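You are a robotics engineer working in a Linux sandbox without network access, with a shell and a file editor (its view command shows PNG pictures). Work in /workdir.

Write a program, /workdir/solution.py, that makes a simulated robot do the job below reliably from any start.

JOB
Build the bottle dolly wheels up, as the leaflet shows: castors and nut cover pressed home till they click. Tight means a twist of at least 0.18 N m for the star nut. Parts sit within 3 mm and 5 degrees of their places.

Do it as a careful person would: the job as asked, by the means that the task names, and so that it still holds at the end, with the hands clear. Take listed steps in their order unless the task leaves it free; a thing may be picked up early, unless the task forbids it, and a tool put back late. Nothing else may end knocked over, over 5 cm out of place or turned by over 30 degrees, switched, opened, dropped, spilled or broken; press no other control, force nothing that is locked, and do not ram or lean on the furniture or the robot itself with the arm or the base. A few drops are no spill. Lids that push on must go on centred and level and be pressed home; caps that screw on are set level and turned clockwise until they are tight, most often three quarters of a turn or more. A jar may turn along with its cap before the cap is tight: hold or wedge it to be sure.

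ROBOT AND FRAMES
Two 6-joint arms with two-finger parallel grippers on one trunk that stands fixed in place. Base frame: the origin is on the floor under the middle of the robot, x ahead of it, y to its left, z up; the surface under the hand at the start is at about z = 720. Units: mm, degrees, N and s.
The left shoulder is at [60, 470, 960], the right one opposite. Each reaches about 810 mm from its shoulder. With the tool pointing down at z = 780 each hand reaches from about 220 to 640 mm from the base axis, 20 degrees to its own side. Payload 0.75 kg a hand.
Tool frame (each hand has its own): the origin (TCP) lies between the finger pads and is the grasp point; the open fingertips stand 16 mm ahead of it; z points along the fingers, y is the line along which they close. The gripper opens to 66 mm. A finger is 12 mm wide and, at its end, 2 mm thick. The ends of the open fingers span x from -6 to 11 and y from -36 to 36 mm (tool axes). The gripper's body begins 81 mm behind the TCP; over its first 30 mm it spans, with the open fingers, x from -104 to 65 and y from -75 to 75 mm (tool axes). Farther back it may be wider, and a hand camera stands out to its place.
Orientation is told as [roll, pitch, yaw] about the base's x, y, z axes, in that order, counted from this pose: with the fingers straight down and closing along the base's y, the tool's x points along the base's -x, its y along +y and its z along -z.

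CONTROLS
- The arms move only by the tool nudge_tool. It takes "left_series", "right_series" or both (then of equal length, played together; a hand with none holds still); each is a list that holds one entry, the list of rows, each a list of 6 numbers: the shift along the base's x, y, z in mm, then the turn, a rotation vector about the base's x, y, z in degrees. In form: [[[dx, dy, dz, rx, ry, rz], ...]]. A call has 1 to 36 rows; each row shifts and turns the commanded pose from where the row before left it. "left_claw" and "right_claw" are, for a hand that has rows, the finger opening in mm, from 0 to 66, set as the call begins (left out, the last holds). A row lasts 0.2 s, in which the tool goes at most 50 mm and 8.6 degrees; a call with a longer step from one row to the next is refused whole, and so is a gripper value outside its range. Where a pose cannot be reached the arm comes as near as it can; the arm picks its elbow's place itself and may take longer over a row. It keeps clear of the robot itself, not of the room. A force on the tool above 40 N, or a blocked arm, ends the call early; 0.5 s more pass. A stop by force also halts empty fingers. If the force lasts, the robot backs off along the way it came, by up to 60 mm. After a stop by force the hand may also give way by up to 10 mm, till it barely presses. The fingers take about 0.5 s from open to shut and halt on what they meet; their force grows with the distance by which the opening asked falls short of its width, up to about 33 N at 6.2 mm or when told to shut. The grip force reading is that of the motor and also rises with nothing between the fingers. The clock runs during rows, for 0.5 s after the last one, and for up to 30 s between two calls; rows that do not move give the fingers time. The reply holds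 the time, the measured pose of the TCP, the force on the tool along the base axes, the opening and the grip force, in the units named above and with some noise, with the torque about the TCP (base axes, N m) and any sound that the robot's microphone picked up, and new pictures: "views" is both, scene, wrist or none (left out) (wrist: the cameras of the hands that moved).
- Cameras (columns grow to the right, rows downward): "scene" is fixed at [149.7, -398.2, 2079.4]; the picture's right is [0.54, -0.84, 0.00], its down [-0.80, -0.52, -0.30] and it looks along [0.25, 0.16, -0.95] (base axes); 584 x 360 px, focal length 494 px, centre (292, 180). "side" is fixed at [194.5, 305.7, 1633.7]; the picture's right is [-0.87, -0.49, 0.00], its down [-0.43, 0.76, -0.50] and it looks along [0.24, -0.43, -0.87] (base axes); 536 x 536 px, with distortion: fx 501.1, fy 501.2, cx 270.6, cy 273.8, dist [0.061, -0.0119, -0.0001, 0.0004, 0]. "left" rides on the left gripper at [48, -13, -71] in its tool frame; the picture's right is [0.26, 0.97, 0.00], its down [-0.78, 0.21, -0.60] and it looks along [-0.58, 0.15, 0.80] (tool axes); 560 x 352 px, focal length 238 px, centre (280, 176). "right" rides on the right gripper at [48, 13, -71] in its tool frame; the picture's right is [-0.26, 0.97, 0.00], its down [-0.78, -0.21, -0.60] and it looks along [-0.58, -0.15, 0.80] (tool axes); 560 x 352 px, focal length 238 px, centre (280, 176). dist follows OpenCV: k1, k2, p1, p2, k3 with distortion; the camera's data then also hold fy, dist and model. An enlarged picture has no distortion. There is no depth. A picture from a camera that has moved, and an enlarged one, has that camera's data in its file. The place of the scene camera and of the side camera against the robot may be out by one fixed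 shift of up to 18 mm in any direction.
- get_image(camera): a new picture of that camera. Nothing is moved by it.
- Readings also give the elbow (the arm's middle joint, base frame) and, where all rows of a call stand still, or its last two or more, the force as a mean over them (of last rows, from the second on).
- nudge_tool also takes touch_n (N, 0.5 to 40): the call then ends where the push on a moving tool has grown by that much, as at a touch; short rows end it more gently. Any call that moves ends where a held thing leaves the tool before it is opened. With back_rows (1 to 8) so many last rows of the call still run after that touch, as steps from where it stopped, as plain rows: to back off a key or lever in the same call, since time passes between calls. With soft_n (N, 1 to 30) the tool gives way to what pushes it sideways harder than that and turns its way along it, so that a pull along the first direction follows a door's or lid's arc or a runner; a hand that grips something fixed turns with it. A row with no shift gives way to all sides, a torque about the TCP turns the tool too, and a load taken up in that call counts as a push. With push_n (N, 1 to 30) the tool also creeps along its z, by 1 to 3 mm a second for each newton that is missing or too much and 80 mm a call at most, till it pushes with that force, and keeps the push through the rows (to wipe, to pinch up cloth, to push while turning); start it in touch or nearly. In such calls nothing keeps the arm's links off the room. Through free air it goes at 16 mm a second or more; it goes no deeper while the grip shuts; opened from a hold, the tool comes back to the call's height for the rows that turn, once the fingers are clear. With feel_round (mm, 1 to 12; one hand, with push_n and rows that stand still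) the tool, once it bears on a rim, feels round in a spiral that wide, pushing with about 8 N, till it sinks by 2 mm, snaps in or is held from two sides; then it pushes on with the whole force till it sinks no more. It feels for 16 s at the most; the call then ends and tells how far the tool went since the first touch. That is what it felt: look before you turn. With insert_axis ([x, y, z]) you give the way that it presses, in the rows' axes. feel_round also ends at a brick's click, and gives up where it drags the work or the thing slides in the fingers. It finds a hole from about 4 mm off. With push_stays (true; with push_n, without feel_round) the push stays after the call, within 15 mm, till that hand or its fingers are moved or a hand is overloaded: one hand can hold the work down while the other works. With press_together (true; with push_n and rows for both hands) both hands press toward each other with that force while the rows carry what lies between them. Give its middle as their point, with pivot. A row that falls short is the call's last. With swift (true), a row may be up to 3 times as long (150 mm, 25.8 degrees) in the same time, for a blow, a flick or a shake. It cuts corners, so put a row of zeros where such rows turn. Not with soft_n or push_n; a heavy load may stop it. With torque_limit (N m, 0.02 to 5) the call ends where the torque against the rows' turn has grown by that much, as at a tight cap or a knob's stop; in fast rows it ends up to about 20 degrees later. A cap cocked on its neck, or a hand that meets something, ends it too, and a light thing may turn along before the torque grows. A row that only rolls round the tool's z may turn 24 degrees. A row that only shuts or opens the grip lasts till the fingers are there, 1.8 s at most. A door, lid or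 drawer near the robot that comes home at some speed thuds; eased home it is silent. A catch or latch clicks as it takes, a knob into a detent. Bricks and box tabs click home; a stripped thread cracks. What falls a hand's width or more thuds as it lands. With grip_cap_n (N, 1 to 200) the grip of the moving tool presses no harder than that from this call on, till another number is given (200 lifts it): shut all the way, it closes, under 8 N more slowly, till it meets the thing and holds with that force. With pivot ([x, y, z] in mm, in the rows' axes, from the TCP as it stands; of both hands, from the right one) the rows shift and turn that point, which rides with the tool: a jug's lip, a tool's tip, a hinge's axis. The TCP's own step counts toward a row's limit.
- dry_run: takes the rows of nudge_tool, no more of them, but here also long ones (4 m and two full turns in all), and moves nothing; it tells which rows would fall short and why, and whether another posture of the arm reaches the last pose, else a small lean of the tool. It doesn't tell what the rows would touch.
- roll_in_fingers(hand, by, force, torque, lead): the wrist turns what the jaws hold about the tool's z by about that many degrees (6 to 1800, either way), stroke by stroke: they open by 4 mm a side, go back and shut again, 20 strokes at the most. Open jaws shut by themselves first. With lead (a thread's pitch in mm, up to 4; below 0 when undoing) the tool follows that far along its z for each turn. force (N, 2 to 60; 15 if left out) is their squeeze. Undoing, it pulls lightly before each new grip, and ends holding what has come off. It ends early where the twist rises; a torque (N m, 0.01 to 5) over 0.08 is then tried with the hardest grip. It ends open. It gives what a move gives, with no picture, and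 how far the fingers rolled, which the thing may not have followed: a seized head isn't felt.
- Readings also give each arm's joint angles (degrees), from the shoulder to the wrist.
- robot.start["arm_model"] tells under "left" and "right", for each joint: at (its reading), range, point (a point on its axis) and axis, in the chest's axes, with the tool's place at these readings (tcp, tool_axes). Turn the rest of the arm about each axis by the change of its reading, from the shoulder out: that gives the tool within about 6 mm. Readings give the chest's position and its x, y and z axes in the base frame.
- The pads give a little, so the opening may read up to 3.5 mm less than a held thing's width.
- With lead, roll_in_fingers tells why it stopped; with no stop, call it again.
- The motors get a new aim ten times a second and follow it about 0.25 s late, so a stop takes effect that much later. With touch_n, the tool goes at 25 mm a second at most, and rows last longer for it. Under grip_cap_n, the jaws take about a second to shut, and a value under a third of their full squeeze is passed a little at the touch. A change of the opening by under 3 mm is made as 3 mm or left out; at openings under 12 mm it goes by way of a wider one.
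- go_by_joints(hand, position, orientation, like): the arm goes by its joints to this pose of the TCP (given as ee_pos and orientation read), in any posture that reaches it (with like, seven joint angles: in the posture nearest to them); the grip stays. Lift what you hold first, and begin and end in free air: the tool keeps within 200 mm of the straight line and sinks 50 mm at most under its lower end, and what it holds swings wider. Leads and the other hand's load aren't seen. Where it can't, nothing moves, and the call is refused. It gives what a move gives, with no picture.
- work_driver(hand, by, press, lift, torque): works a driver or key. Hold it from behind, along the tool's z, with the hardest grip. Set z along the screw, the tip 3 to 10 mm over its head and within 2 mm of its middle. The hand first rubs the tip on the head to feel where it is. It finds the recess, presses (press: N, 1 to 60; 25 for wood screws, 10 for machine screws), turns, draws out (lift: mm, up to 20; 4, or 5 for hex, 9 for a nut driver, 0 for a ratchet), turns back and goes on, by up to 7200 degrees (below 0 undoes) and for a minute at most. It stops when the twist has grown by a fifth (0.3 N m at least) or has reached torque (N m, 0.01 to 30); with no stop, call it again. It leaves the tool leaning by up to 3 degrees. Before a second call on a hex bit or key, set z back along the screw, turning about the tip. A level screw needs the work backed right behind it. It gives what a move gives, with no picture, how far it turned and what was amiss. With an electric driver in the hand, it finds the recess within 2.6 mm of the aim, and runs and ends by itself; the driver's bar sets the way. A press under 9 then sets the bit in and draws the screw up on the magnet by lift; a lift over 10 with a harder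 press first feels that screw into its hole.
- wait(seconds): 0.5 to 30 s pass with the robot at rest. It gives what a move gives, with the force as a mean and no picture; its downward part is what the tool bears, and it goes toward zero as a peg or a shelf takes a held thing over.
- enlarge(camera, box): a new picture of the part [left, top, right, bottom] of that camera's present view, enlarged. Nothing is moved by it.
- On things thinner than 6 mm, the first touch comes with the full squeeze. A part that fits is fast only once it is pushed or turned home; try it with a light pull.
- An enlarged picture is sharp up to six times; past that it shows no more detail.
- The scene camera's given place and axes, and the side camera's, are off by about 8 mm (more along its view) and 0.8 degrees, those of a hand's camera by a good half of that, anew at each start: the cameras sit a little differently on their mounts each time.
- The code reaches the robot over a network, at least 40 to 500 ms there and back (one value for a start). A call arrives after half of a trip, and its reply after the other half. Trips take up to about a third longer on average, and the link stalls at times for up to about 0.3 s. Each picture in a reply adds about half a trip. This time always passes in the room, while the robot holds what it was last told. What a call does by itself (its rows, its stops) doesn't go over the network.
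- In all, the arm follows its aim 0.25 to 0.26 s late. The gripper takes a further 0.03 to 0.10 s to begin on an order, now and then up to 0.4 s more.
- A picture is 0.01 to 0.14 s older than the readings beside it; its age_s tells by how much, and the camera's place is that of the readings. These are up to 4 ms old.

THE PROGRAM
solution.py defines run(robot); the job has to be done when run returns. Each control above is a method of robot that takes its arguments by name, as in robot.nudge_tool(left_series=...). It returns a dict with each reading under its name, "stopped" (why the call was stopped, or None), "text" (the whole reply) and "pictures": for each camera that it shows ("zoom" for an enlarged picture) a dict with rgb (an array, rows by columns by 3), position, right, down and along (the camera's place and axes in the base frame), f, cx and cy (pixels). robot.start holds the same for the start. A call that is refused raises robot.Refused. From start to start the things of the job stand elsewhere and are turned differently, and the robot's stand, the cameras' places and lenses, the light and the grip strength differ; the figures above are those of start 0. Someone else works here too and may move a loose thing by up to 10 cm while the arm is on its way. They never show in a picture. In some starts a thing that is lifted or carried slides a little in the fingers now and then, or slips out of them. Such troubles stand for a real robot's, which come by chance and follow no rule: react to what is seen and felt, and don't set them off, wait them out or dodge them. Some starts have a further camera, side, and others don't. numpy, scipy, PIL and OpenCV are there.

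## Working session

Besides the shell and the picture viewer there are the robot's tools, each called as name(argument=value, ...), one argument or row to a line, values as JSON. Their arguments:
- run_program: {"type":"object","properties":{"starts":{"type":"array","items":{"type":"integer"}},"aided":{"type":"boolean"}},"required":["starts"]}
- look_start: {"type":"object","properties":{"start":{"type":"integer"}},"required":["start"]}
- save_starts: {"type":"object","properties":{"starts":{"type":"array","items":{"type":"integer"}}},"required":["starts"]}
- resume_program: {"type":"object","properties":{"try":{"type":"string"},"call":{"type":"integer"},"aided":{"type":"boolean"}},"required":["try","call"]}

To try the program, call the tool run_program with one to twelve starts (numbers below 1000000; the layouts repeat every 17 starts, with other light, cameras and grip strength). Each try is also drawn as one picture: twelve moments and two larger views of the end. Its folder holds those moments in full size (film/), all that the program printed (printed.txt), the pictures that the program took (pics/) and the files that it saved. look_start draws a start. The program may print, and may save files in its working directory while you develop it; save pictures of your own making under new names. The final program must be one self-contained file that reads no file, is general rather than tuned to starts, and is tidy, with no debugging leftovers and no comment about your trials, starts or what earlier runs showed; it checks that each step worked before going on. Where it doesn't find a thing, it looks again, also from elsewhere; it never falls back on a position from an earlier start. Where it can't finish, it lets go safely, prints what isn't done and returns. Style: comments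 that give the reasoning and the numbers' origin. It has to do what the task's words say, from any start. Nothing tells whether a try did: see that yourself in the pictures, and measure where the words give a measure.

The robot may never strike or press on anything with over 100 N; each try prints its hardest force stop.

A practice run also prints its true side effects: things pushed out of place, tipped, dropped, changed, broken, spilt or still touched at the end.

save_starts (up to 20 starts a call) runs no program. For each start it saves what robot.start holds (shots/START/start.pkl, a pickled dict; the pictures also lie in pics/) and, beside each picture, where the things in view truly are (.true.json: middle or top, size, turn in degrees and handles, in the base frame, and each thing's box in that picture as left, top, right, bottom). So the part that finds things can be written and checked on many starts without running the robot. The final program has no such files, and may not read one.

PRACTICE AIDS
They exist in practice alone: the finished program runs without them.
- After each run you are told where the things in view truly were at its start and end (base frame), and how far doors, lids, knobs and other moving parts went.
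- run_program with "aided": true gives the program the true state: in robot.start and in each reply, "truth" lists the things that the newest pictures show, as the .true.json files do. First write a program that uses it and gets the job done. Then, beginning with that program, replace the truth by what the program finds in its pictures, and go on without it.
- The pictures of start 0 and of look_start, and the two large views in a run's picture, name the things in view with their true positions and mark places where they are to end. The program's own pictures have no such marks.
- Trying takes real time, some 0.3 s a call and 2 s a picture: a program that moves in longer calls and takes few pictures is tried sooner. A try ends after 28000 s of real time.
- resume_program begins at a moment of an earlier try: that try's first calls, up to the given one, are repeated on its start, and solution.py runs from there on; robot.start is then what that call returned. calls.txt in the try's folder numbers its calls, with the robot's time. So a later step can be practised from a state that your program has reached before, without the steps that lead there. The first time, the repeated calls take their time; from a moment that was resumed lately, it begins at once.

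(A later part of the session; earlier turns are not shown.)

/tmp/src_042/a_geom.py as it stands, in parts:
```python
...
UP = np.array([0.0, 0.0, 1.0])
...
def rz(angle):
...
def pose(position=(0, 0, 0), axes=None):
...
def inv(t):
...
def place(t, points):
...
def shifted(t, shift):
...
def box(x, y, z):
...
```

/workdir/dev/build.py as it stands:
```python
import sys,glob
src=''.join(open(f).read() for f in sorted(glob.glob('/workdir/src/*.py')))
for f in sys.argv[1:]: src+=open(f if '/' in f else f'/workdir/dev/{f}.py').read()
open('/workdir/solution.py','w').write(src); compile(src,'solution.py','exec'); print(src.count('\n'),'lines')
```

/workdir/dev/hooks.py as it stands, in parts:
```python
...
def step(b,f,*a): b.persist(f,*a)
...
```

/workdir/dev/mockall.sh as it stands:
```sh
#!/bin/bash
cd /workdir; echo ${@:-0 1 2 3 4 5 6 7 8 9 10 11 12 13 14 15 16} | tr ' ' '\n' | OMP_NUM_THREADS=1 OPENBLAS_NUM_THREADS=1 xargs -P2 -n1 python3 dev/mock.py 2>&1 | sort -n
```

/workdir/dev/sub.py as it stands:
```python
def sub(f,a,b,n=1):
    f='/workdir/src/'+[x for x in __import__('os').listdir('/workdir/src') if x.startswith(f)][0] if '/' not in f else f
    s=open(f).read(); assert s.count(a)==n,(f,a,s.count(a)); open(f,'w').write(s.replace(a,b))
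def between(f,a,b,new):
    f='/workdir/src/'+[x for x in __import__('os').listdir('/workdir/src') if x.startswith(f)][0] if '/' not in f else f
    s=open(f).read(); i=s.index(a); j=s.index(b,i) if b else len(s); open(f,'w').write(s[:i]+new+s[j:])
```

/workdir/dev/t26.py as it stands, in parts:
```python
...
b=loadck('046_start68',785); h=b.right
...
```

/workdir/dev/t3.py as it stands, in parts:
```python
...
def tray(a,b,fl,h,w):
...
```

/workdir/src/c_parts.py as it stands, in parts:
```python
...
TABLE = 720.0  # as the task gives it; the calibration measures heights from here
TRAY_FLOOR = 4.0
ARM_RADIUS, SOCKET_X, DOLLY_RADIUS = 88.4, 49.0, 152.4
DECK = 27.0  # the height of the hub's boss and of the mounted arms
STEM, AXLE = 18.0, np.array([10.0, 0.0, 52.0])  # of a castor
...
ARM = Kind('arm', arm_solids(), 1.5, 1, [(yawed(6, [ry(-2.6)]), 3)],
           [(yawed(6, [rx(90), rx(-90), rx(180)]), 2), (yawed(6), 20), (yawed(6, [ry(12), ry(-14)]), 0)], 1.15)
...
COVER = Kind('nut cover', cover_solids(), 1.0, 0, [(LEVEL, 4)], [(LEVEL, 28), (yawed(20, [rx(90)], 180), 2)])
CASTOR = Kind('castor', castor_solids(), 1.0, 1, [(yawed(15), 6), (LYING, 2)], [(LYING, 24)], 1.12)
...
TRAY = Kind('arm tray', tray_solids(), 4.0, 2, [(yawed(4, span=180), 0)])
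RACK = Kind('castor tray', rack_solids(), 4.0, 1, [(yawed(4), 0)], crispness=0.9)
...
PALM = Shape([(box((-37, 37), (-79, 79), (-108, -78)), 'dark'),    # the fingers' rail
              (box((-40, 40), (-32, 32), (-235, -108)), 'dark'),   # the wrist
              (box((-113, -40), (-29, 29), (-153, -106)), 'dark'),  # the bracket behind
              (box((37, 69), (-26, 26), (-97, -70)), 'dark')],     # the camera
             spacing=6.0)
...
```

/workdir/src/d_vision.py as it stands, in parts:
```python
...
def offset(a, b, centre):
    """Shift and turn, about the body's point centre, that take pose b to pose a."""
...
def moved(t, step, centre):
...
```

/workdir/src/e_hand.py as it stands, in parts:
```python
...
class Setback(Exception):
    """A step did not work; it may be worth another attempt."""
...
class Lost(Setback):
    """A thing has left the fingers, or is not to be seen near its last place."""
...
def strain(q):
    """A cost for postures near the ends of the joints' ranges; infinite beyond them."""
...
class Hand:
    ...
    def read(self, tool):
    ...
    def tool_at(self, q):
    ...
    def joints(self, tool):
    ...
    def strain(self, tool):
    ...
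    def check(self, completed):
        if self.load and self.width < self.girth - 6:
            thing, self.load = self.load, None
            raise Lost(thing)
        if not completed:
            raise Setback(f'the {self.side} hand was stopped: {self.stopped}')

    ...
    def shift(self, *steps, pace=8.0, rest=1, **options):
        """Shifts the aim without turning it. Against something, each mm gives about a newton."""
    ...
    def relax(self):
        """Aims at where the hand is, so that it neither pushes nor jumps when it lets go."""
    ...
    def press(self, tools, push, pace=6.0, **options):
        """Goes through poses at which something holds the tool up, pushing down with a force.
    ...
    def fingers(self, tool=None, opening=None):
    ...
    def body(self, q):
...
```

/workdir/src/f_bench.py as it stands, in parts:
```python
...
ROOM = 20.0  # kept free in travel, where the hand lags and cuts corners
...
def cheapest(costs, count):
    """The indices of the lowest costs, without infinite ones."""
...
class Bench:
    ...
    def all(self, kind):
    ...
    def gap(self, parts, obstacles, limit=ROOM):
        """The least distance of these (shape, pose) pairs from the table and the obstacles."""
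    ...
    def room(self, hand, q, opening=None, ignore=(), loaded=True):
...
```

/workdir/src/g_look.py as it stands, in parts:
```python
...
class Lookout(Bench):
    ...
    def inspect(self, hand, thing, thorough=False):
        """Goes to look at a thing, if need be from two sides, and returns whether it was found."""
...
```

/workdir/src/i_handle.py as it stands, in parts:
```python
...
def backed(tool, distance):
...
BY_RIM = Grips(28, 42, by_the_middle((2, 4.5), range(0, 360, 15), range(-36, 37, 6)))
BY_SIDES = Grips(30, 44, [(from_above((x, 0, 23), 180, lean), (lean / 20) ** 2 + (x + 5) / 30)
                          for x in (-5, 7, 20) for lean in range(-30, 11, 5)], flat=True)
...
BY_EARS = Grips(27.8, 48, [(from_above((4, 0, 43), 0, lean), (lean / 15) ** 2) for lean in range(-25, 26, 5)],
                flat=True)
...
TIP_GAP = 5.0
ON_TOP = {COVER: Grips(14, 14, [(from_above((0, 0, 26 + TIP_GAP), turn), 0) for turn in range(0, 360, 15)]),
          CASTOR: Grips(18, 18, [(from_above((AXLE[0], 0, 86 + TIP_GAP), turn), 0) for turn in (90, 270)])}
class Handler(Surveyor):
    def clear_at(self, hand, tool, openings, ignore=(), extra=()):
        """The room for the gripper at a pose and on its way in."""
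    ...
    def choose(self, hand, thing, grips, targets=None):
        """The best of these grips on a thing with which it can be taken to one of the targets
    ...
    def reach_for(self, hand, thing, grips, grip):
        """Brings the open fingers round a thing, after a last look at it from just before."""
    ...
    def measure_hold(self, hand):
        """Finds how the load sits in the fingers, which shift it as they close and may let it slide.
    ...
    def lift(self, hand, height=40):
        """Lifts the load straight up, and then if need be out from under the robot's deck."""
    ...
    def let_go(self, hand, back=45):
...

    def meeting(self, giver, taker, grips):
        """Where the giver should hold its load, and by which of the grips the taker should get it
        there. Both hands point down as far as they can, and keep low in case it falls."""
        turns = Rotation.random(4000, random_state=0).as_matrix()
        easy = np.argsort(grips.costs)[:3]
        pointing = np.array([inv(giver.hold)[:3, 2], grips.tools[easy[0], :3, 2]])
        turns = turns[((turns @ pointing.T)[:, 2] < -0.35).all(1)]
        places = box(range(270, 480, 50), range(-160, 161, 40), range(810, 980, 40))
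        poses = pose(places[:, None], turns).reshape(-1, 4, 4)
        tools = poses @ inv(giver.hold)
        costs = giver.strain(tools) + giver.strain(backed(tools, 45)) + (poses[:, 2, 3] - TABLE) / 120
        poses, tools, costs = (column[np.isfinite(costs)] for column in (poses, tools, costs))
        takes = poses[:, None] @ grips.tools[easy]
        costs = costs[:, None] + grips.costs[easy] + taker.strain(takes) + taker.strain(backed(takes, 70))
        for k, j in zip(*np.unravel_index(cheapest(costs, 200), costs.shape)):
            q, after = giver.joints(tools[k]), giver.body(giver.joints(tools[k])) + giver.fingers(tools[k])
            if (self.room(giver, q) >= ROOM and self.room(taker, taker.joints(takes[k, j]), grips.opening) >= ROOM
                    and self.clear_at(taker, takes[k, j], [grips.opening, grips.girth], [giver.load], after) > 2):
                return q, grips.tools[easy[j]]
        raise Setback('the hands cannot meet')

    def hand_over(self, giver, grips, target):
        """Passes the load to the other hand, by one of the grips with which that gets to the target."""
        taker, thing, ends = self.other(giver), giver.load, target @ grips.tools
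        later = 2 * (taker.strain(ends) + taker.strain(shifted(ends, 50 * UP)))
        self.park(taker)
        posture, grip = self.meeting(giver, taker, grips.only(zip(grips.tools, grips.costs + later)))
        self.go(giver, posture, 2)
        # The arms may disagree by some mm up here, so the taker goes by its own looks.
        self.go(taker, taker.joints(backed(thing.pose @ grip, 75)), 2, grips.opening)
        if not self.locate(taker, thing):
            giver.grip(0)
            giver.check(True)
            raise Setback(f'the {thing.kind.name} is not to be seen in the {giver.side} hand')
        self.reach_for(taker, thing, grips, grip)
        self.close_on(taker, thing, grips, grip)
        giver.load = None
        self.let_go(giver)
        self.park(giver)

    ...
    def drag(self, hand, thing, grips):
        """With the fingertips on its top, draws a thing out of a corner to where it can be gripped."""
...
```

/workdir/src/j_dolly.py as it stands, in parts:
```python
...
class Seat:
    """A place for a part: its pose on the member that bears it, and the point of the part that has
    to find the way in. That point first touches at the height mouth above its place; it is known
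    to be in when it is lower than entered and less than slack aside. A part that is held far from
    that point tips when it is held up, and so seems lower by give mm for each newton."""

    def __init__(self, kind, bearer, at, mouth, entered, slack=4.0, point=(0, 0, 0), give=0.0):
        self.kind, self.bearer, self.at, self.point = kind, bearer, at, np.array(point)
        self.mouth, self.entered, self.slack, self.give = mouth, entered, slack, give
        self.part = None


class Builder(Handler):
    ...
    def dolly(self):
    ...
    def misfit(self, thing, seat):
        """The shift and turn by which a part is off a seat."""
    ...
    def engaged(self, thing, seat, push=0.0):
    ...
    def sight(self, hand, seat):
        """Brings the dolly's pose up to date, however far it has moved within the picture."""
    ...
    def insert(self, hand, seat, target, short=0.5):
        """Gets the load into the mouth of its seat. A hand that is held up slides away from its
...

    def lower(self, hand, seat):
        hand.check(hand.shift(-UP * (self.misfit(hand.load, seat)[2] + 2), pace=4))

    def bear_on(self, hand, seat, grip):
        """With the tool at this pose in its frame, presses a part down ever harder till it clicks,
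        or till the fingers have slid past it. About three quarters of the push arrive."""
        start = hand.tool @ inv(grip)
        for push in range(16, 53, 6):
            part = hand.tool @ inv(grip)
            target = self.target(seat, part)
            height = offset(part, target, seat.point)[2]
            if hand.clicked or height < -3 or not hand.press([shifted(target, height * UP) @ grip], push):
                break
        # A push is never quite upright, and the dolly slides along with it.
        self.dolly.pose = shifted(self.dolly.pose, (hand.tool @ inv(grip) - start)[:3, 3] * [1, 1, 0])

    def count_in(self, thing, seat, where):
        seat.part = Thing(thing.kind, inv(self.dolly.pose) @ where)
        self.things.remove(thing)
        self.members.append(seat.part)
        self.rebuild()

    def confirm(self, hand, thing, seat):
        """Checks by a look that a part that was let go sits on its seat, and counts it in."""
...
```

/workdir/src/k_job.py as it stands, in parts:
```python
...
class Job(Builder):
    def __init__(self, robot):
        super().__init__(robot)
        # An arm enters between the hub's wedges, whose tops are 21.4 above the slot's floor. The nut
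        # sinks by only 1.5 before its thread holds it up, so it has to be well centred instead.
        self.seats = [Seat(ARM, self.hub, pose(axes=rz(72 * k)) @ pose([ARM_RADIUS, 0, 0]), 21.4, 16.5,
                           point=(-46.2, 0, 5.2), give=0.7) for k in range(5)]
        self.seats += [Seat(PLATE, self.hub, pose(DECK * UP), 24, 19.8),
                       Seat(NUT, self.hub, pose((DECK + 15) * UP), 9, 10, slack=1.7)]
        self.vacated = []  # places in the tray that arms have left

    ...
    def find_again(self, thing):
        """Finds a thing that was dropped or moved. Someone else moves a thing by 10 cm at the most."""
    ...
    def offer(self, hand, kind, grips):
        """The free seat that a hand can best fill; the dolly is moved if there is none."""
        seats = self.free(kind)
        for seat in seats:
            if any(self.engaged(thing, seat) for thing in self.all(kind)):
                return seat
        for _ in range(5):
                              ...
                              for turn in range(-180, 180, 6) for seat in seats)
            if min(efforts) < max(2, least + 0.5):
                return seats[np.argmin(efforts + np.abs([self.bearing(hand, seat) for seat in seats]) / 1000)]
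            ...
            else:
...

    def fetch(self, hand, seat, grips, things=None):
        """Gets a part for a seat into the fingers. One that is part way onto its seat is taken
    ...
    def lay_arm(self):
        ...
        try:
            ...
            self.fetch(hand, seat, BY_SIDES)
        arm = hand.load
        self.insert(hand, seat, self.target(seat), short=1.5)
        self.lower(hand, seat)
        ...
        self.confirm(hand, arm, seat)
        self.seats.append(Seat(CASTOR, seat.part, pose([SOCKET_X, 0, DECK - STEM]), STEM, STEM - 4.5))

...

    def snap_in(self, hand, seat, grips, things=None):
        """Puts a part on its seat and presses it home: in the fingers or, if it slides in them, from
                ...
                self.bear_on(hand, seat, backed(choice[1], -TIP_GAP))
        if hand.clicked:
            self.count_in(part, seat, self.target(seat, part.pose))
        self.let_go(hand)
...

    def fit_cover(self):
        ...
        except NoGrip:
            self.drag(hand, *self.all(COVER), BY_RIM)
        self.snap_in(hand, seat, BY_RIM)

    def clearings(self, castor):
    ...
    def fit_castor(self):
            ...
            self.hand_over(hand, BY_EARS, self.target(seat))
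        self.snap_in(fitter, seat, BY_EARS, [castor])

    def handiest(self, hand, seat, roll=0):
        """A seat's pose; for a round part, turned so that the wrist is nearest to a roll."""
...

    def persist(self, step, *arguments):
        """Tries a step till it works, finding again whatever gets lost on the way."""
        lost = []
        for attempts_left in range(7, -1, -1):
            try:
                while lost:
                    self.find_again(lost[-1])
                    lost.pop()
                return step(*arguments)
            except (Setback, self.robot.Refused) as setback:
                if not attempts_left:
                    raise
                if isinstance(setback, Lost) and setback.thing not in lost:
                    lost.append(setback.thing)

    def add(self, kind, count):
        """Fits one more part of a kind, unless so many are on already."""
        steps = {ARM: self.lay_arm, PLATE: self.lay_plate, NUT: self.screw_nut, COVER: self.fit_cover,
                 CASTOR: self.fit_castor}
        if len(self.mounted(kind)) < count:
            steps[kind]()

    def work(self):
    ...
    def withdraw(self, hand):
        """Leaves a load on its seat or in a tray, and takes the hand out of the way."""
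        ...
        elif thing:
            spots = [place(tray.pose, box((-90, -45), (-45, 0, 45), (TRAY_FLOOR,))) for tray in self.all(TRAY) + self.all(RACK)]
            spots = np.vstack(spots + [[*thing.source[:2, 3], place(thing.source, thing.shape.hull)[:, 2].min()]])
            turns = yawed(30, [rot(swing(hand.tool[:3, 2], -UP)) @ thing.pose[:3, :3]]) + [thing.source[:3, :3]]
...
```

```bash
cd /workdir; ls runs/046_start81 | grep -v ck_; grep -h "ENTER castor.*True" runs/046_*/dev.log | awk '{print $NF, $(NF-1)}' | tr -d ']' | tr '\n' ';'
```

```text
calls.txt
cams.pkl
dev.log
film
film.png
fits
pics
printed.txt
solution.py
0.14 -0.72;0.11 0.2;-0.15 0.08;-0.17 -0.15;0.01 -0.33;-0.07 -0.08;-0.18 -0.04;0.36 -0.38; 0.2;0.13 -0.16;0.34 -2.37;-0.02 -0.22;-0.04 -0.4; 3.; -0.2; 0.1; -0.5;-0.05 -0.33;-0.19 -0.41;-0.31 -0.15;0.02 -0.45;0.13 -0.34;-0.44 0.08;-0.09 -0.55;0.03 0.03;0.16 -1.36;-0.04 -0.85;-0.35 -0.75;-0.12 -0.3;-0.01 0.19;0.32 -0.57;-0.46 -0.31;0.28 0.03;0.05 -1.19;-0.07 0.48; 0.1;0.12 -0.2;0.34 0.35;0.35 -0.99; 0.1;0.32 -0.22;-0.23 0.76;2.61 -1.21;0.19 -0.12;-0.06 0.02;0.01 0.13;0.25 -0.2;-0.16 -0.45;0.02 0.22;-0.21 -0.91;0.02 0.04;-0.47 -0.06;-0.46 -0.9;
```

```bash
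cd /workdir; cat > /tmp/p2.py <<'EOF'
exec(open('/workdir/dev/sub.py').read())
# seats
sub('k_job','''        # An arm enters between the hub's wedges, whose tops are 21.4 above the slot's floor. The nut
        # sinks by only 1.5 before its thread holds it up, so it has to be well centred instead.
        self.seats = [Seat(ARM, self.hub, pose(axes=rz(72 * k)) @ pose([ARM_RADIUS, 0, 0]), 21.4, 16.5,''',
'''        # An arm enters between the hub's wedges, whose tops are 21.4 above the slot's floor; it may
        # hang 2.5 lower than it seems. The nut sinks by only 1.5 before its thread holds it up, so it
        # has to be well centred instead.
        self.seats = [Seat(ARM, self.hub, pose(axes=rz(72 * k)) @ pose([ARM_RADIUS, 0, 0]), 24, 16.5,''')
sub('k_job',"pose([SOCKET_X, 0, DECK - STEM]), STEM, STEM - 4.5))","pose([SOCKET_X, 0, DECK - STEM]), STEM + 2, STEM - 4.5, 3))")
sub('j_dolly','''That point first touches at the height mouth above its place; it is known
    to be in when it is lower than entered and less than slack aside.''','''That point is still clear at the height mouth above its place; it is known
    to be in when it is lower than entered and less than slack aside.''')
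# bear_on
between('j_dolly','    def lower(self','    def count_in','''    def lower(self, hand, seat):
        """Lowers the load onto its seat. If it binds, it is rocked down."""
        hand.check(hand.shift(-UP * (self.misfit(hand.load, seat)[2] + 2), pace=4))
        if self.misfit(hand.load, seat)[2] > 3:
            target = self.target(seat, hand.load.pose)
            turns = 2 * np.vstack([np.eye(3), -np.eye(3), np.zeros(3)])
            hand.check(hand.press([moved(target, np.r_[0, 0, 0, turn], seat.point) @ inv(hand.hold) for turn in turns], 6, 3))

    def bear_on(self, hand, seat, grip):
        """With the tool at this pose in its frame, presses a part down ever harder till it clicks,
        or till the fingers have slid past it. About three quarters of the push arrive. A push is
        never quite upright, and the dolly slides along with it by up to 7 mm."""
        start = hand.tool @ inv(grip)
        for push in range(16, 53, 6):
            part = hand.tool @ inv(grip)
            target = self.target(seat, part)
            height = offset(part, target, seat.point)[2]
            slid = height < -3 or np.linalg.norm((part - start)[:2, 3]) > 10
            if hand.clicked or slid or not hand.press([shifted(target, height * UP) @ grip], push):
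                break
        self.dolly.pose = shifted(self.dolly.pose, (hand.tool @ inv(grip) - start)[:3, 3] * [1, 1, 0])

''')
between('k_job','    def snap_in(self','        if hand.clicked:\n            self.count_in','''    def snap_in(self, hand, seat):
        """Puts the load on its seat and presses it home: in the fingers or, if it slides in them, from
        above. The click tells that it is home."""
        part, tips = hand.load, ON_TOP[seat.kind]
        self.insert(hand, seat, self.handiest(hand, seat))
        self.bear_on(hand, seat, inv(hand.hold))
        if not hand.clicked:
            hand.relax()
            self.measure_hold(hand)
            if not self.sight(hand, seat) or np.linalg.norm(self.misfit(part, seat)[:2]) > 5:
                self.lift(hand, 25)
                raise Setback(f'the {part.kind.name} has missed its seat')
            self.let_go(hand)
            part.pose = shifted(self.target(seat, part.pose), seat.entered / 2 * UP)
            if not self.inspect(hand, part) or not self.sight(hand, seat):
                raise Lost(part)
            choice = self.engaged(part, seat) and self.choose(hand, part, tips)
            if choice:
                self.reach_for(hand, part, tips, choice[1])
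                hand.shift(-TIP_GAP * UP, pace=2.5)
                self.bear_on(hand, seat, backed(choice[1], -TIP_GAP))
''')
sub('k_job','''            self.drag(hand, *self.all(COVER), BY_RIM)
        self.snap_in(hand, seat, BY_RIM)''','''            self.drag(hand, *self.all(COVER), BY_RIM)
            self.fetch(hand, seat, BY_RIM)
        self.snap_in(hand, seat)''')
sub('k_job','''        self.snap_in(fitter, seat, BY_EARS, [castor])''','''        self.fetch(fitter, seat, BY_EARS, [castor])
        self.snap_in(fitter, self.offer(fitter, CASTOR, BY_EARS))''')
sub('k_job','''        arm = hand.load
        self.insert(hand, seat, self.target(seat), short=1.5)''','''        arm, seat = hand.load, self.offer(hand, ARM, BY_SIDES)
        self.insert(hand, seat, self.target(seat), short=1.5)''')
sub('k_job',"if min(efforts) < max(2, least + 0.5):","if min(efforts) < max(1.4, least + 0.5):")
# meeting
between('i_handle','    def meeting(self','    def hand_over','''    def meeting(self, giver, taker, grips):
        """Where the giver should hold its load, and by which of the grips the taker should get it
        there. Both hands point down as far as they can, and keep low in case it falls."""
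        aloft = pose(2 * TABLE * UP)  # whether the fingers miss each other does not depend on where they meet
        holding = giver.fingers(aloft @ inv(giver.hold)) + [(PALM, aloft @ inv(giver.hold))]
        rooms = np.array([self.gap(taker.fingers(tool, grips.opening) + taker.fingers(tool, grips.girth) + [(PALM, tool)],
                                   holding, 4) for tool in aloft @ grips.tools])
        fares = grips.costs + np.where(rooms > 0.5, (4 - rooms) ** 2 / 3, np.inf)
        places = box(range(270, 480, 50), range(-160, 161, 40), range(810, 980, 40))
        turns, options = Rotation.random(4000, random_state=0).as_matrix(), []
        for j in cheapest(fares, 3):
            pointing = np.array([inv(giver.hold)[:3, 2], grips.tools[j, :3, 2]])
            poses = pose(places[:, None], turns[((turns @ pointing.T)[:, 2] < -0.35).all(1)]).reshape(-1, 4, 4)
            tools, takes = poses @ inv(giver.hold), poses @ grips.tools[j]
            costs = (fares[j] + (poses[:, 2, 3] - TABLE) / 120 + giver.strain(tools) + giver.strain(backed(tools, 45))
                     + taker.strain(takes) + taker.strain(backed(takes, 70)))
            options += [(costs[k], giver.joints(tools[k]), takes[k], grips.tools[j]) for k in cheapest(costs, 400)]
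        for _, q, take, grip in sorted(options, key=lambda option: option[0]):
            if (self.room(giver, q) >= ROOM and self.room(taker, taker.joints(take), grips.opening) >= ROOM
                    and self.clear_at(taker, take, [grips.opening], [giver.load], giver.body(q)) > 4):
                return q, grip
        raise Setback('the hands cannot meet')

''')
sub('e_hand','''            thing, self.load = self.load, None
            raise Lost(thing)''','''            thing, self.load = self.load, None
            self.grip(self.girth + 16)
            raise Lost(thing)''')
between('k_job','    def persist(self','    def add(self','''    def persist(self, step, *arguments):
        """Tries a step till it works, finding again whatever gets lost on the way. A load with which
        it has failed twice is put down, to be taken afresh."""
        lost, failures = [], 0
        for attempts_left in range(9, -1, -1):
            try:
                while lost:
                    self.find_again(lost[-1])
                    lost.pop()
                if failures == 2:
                    failures = 0
                    self.withdraw(self.left if self.left.load else self.right)
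                return step(*arguments)
            except (Setback, self.robot.Refused) as setback:
                if not attempts_left:
                    raise
                if not isinstance(setback, Lost):
                    failures = failures + 1 if self.left.load or self.right.load else 0
                elif setback.thing not in lost:
                    lost.append(setback.thing)

''')
EOF
python3 /tmp/p2.py && python3 dev/build.py hooks && cat > dev/t30.py <<'EOF'
exec(open('/workdir/dev/t27.py').read().split('for k in range(len(BY_EARS')[0])
t0=time.time()
try:
    q,g=b.meeting(h,b.left,BY_EARS); print(q,h.tool_at(q)[:3,3],g)
except Setback as e: print(e)
print(time.time()-t0)
EOF
python3 dev/t30.py
```

```text
2487 lines
[ 469.29 -112.29  720.13] 118.73069443836272 [ 475. -100.  720.]
[469.83 -98.74 720.  ]
0.6819865536533052 [ 521.59 -562.12  773.8 ] [[-0.27  0.03 -0.96]
 [-0.96  0.01  0.27]
 [ 0.01  1.    0.02]]
[[-0.03 -0.98 -0.17  2.51]
 [-0.    0.17 -0.98  7.63]
 [ 1.   -0.02 -0.01  6.25]
 [ 0.    0.    0.    1.  ]]
[32.73 43.96 94.67 96.81 54.07 17.25] [416.28 -45.5  817.71] [[-0.98  0.   -0.17  4.  ]
 [ 0.    1.    0.    0.  ]
 [ 0.17  0.   -0.98 43.  ]
 [ 0.    0.    0.    1.  ]]
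0.7975542545318604
```

```bash
cd /workdir; cat > /tmp/p3.py <<'EOF'
exec(open('/workdir/dev/sub.py').read())
sub('k_job','''            spots = [place(tray.pose, box((-90, -45), (-45, 0, 45), (TRAY_FLOOR,))) for tray in self.all(TRAY) + self.all(RACK)]
''','''            trays = [] if thing is self.dolly else self.all(TRAY) + self.all(RACK)
            spots = [place(tray.pose, box((-90, -45), (-45, 0, 45), (TRAY_FLOOR,))) for tray in trays]
''')
EOF
python3 /tmp/p3.py; python3 dev/build.py hooks; time dev/mockall.sh
```

```text
2488 lines
0 337 calls 37s: a1 sw a2 sw a3 sw a4 sw !left nogrip arm BN move left a5 P N C c1 c2 sw c3 sw HO c4 sw HO c5 
1 276 calls 33s: a1 a2 a3 a4 a5 P N C c1 sw c2 c3 HO c4 move right sw HO c5 
2 276 calls 41s: a1 a2 a3 a4 a5 P N C c1 c2 sw c3 HO c4 move right sw HO c5 
3 307 calls 41s: a1 a2 a3 a4 a5 P N C c1 HO c2 sw HO c3 sw HO c4 sw sw HO c5 
4 289 calls 39s: a1 a2 a3 a4 a5 P N C c1 sw c2 HO c3 HO c4 move right sw HO c5 
5 263 calls 32s: a1 a2 sw a3 a4 a5 P N C c1 c2 sw c3 sw c4 HO c5 
6 299 calls 34s: a1 a2 sw a3 a4 !left nogrip arm BN move left a5 P N C c1 sw c2 c3 HO c4 move right sw HO c5 
7 263 calls 31s: a1 a2 a3 a4 a5 P N C c1 c2 sw c3 sw c4 sw HO c5 
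8 254 calls 28s: a1 a2 a3 a4 a5 P N C c1 sw c2 c3 sw c4 sw c5 
9 299 calls 36s: a1 !left nogrip arm BN move left a2 sw !left nogrip arm BN move left a3 !left nogrip arm BN move left a4 a5 P N C c1 c2 c3 sw c4 sw HO c5 
10 360 calls 37s: a1 sw a2 sw a3 sw !left nogrip arm BN move left a4 sw !left nogrip arm BN move left a5 P N C c1 c2 sw HO c3 sw HO c4 sw HO c5 
11 278 calls 31s: a1 a2 a3 a4 !left nogrip arm BN move left a5 P N C c1 c2 sw c3 sw c4 move right HO c5 
12 297 calls 33s: a1 a2 a3 a4 !left nogrip arm BN move left a5 P N C c1 c2 sw c3 sw HO c4 sw sw HO c5 
13 303 calls 38s: a1 a2 a3 a4 a5 P N !right nogrip nut cover drag right nut cover C c1 sw c2 HO c3 sw HO c4 sw sw HO c5 
14 253 calls 28s: a1 a2 a3 a4 a5 P N C c1 c2 sw c3 sw c4 sw c5 
15 319 calls 32s: move right a1 sw a2 sw a3 sw a4 sw !left nogrip arm BN move left a5 P N C c1 c2 c3 c4 sw HO c5 
16 329 calls 38s: a1 sw a2 sw a3 sw a4 sw !left nogrip arm BN move left a5 P N C c1 c2 c3 sw HO c4 move right sw HO c5 
real	5m17.617s
user	9m49.920s
sys	0m6.473s
```

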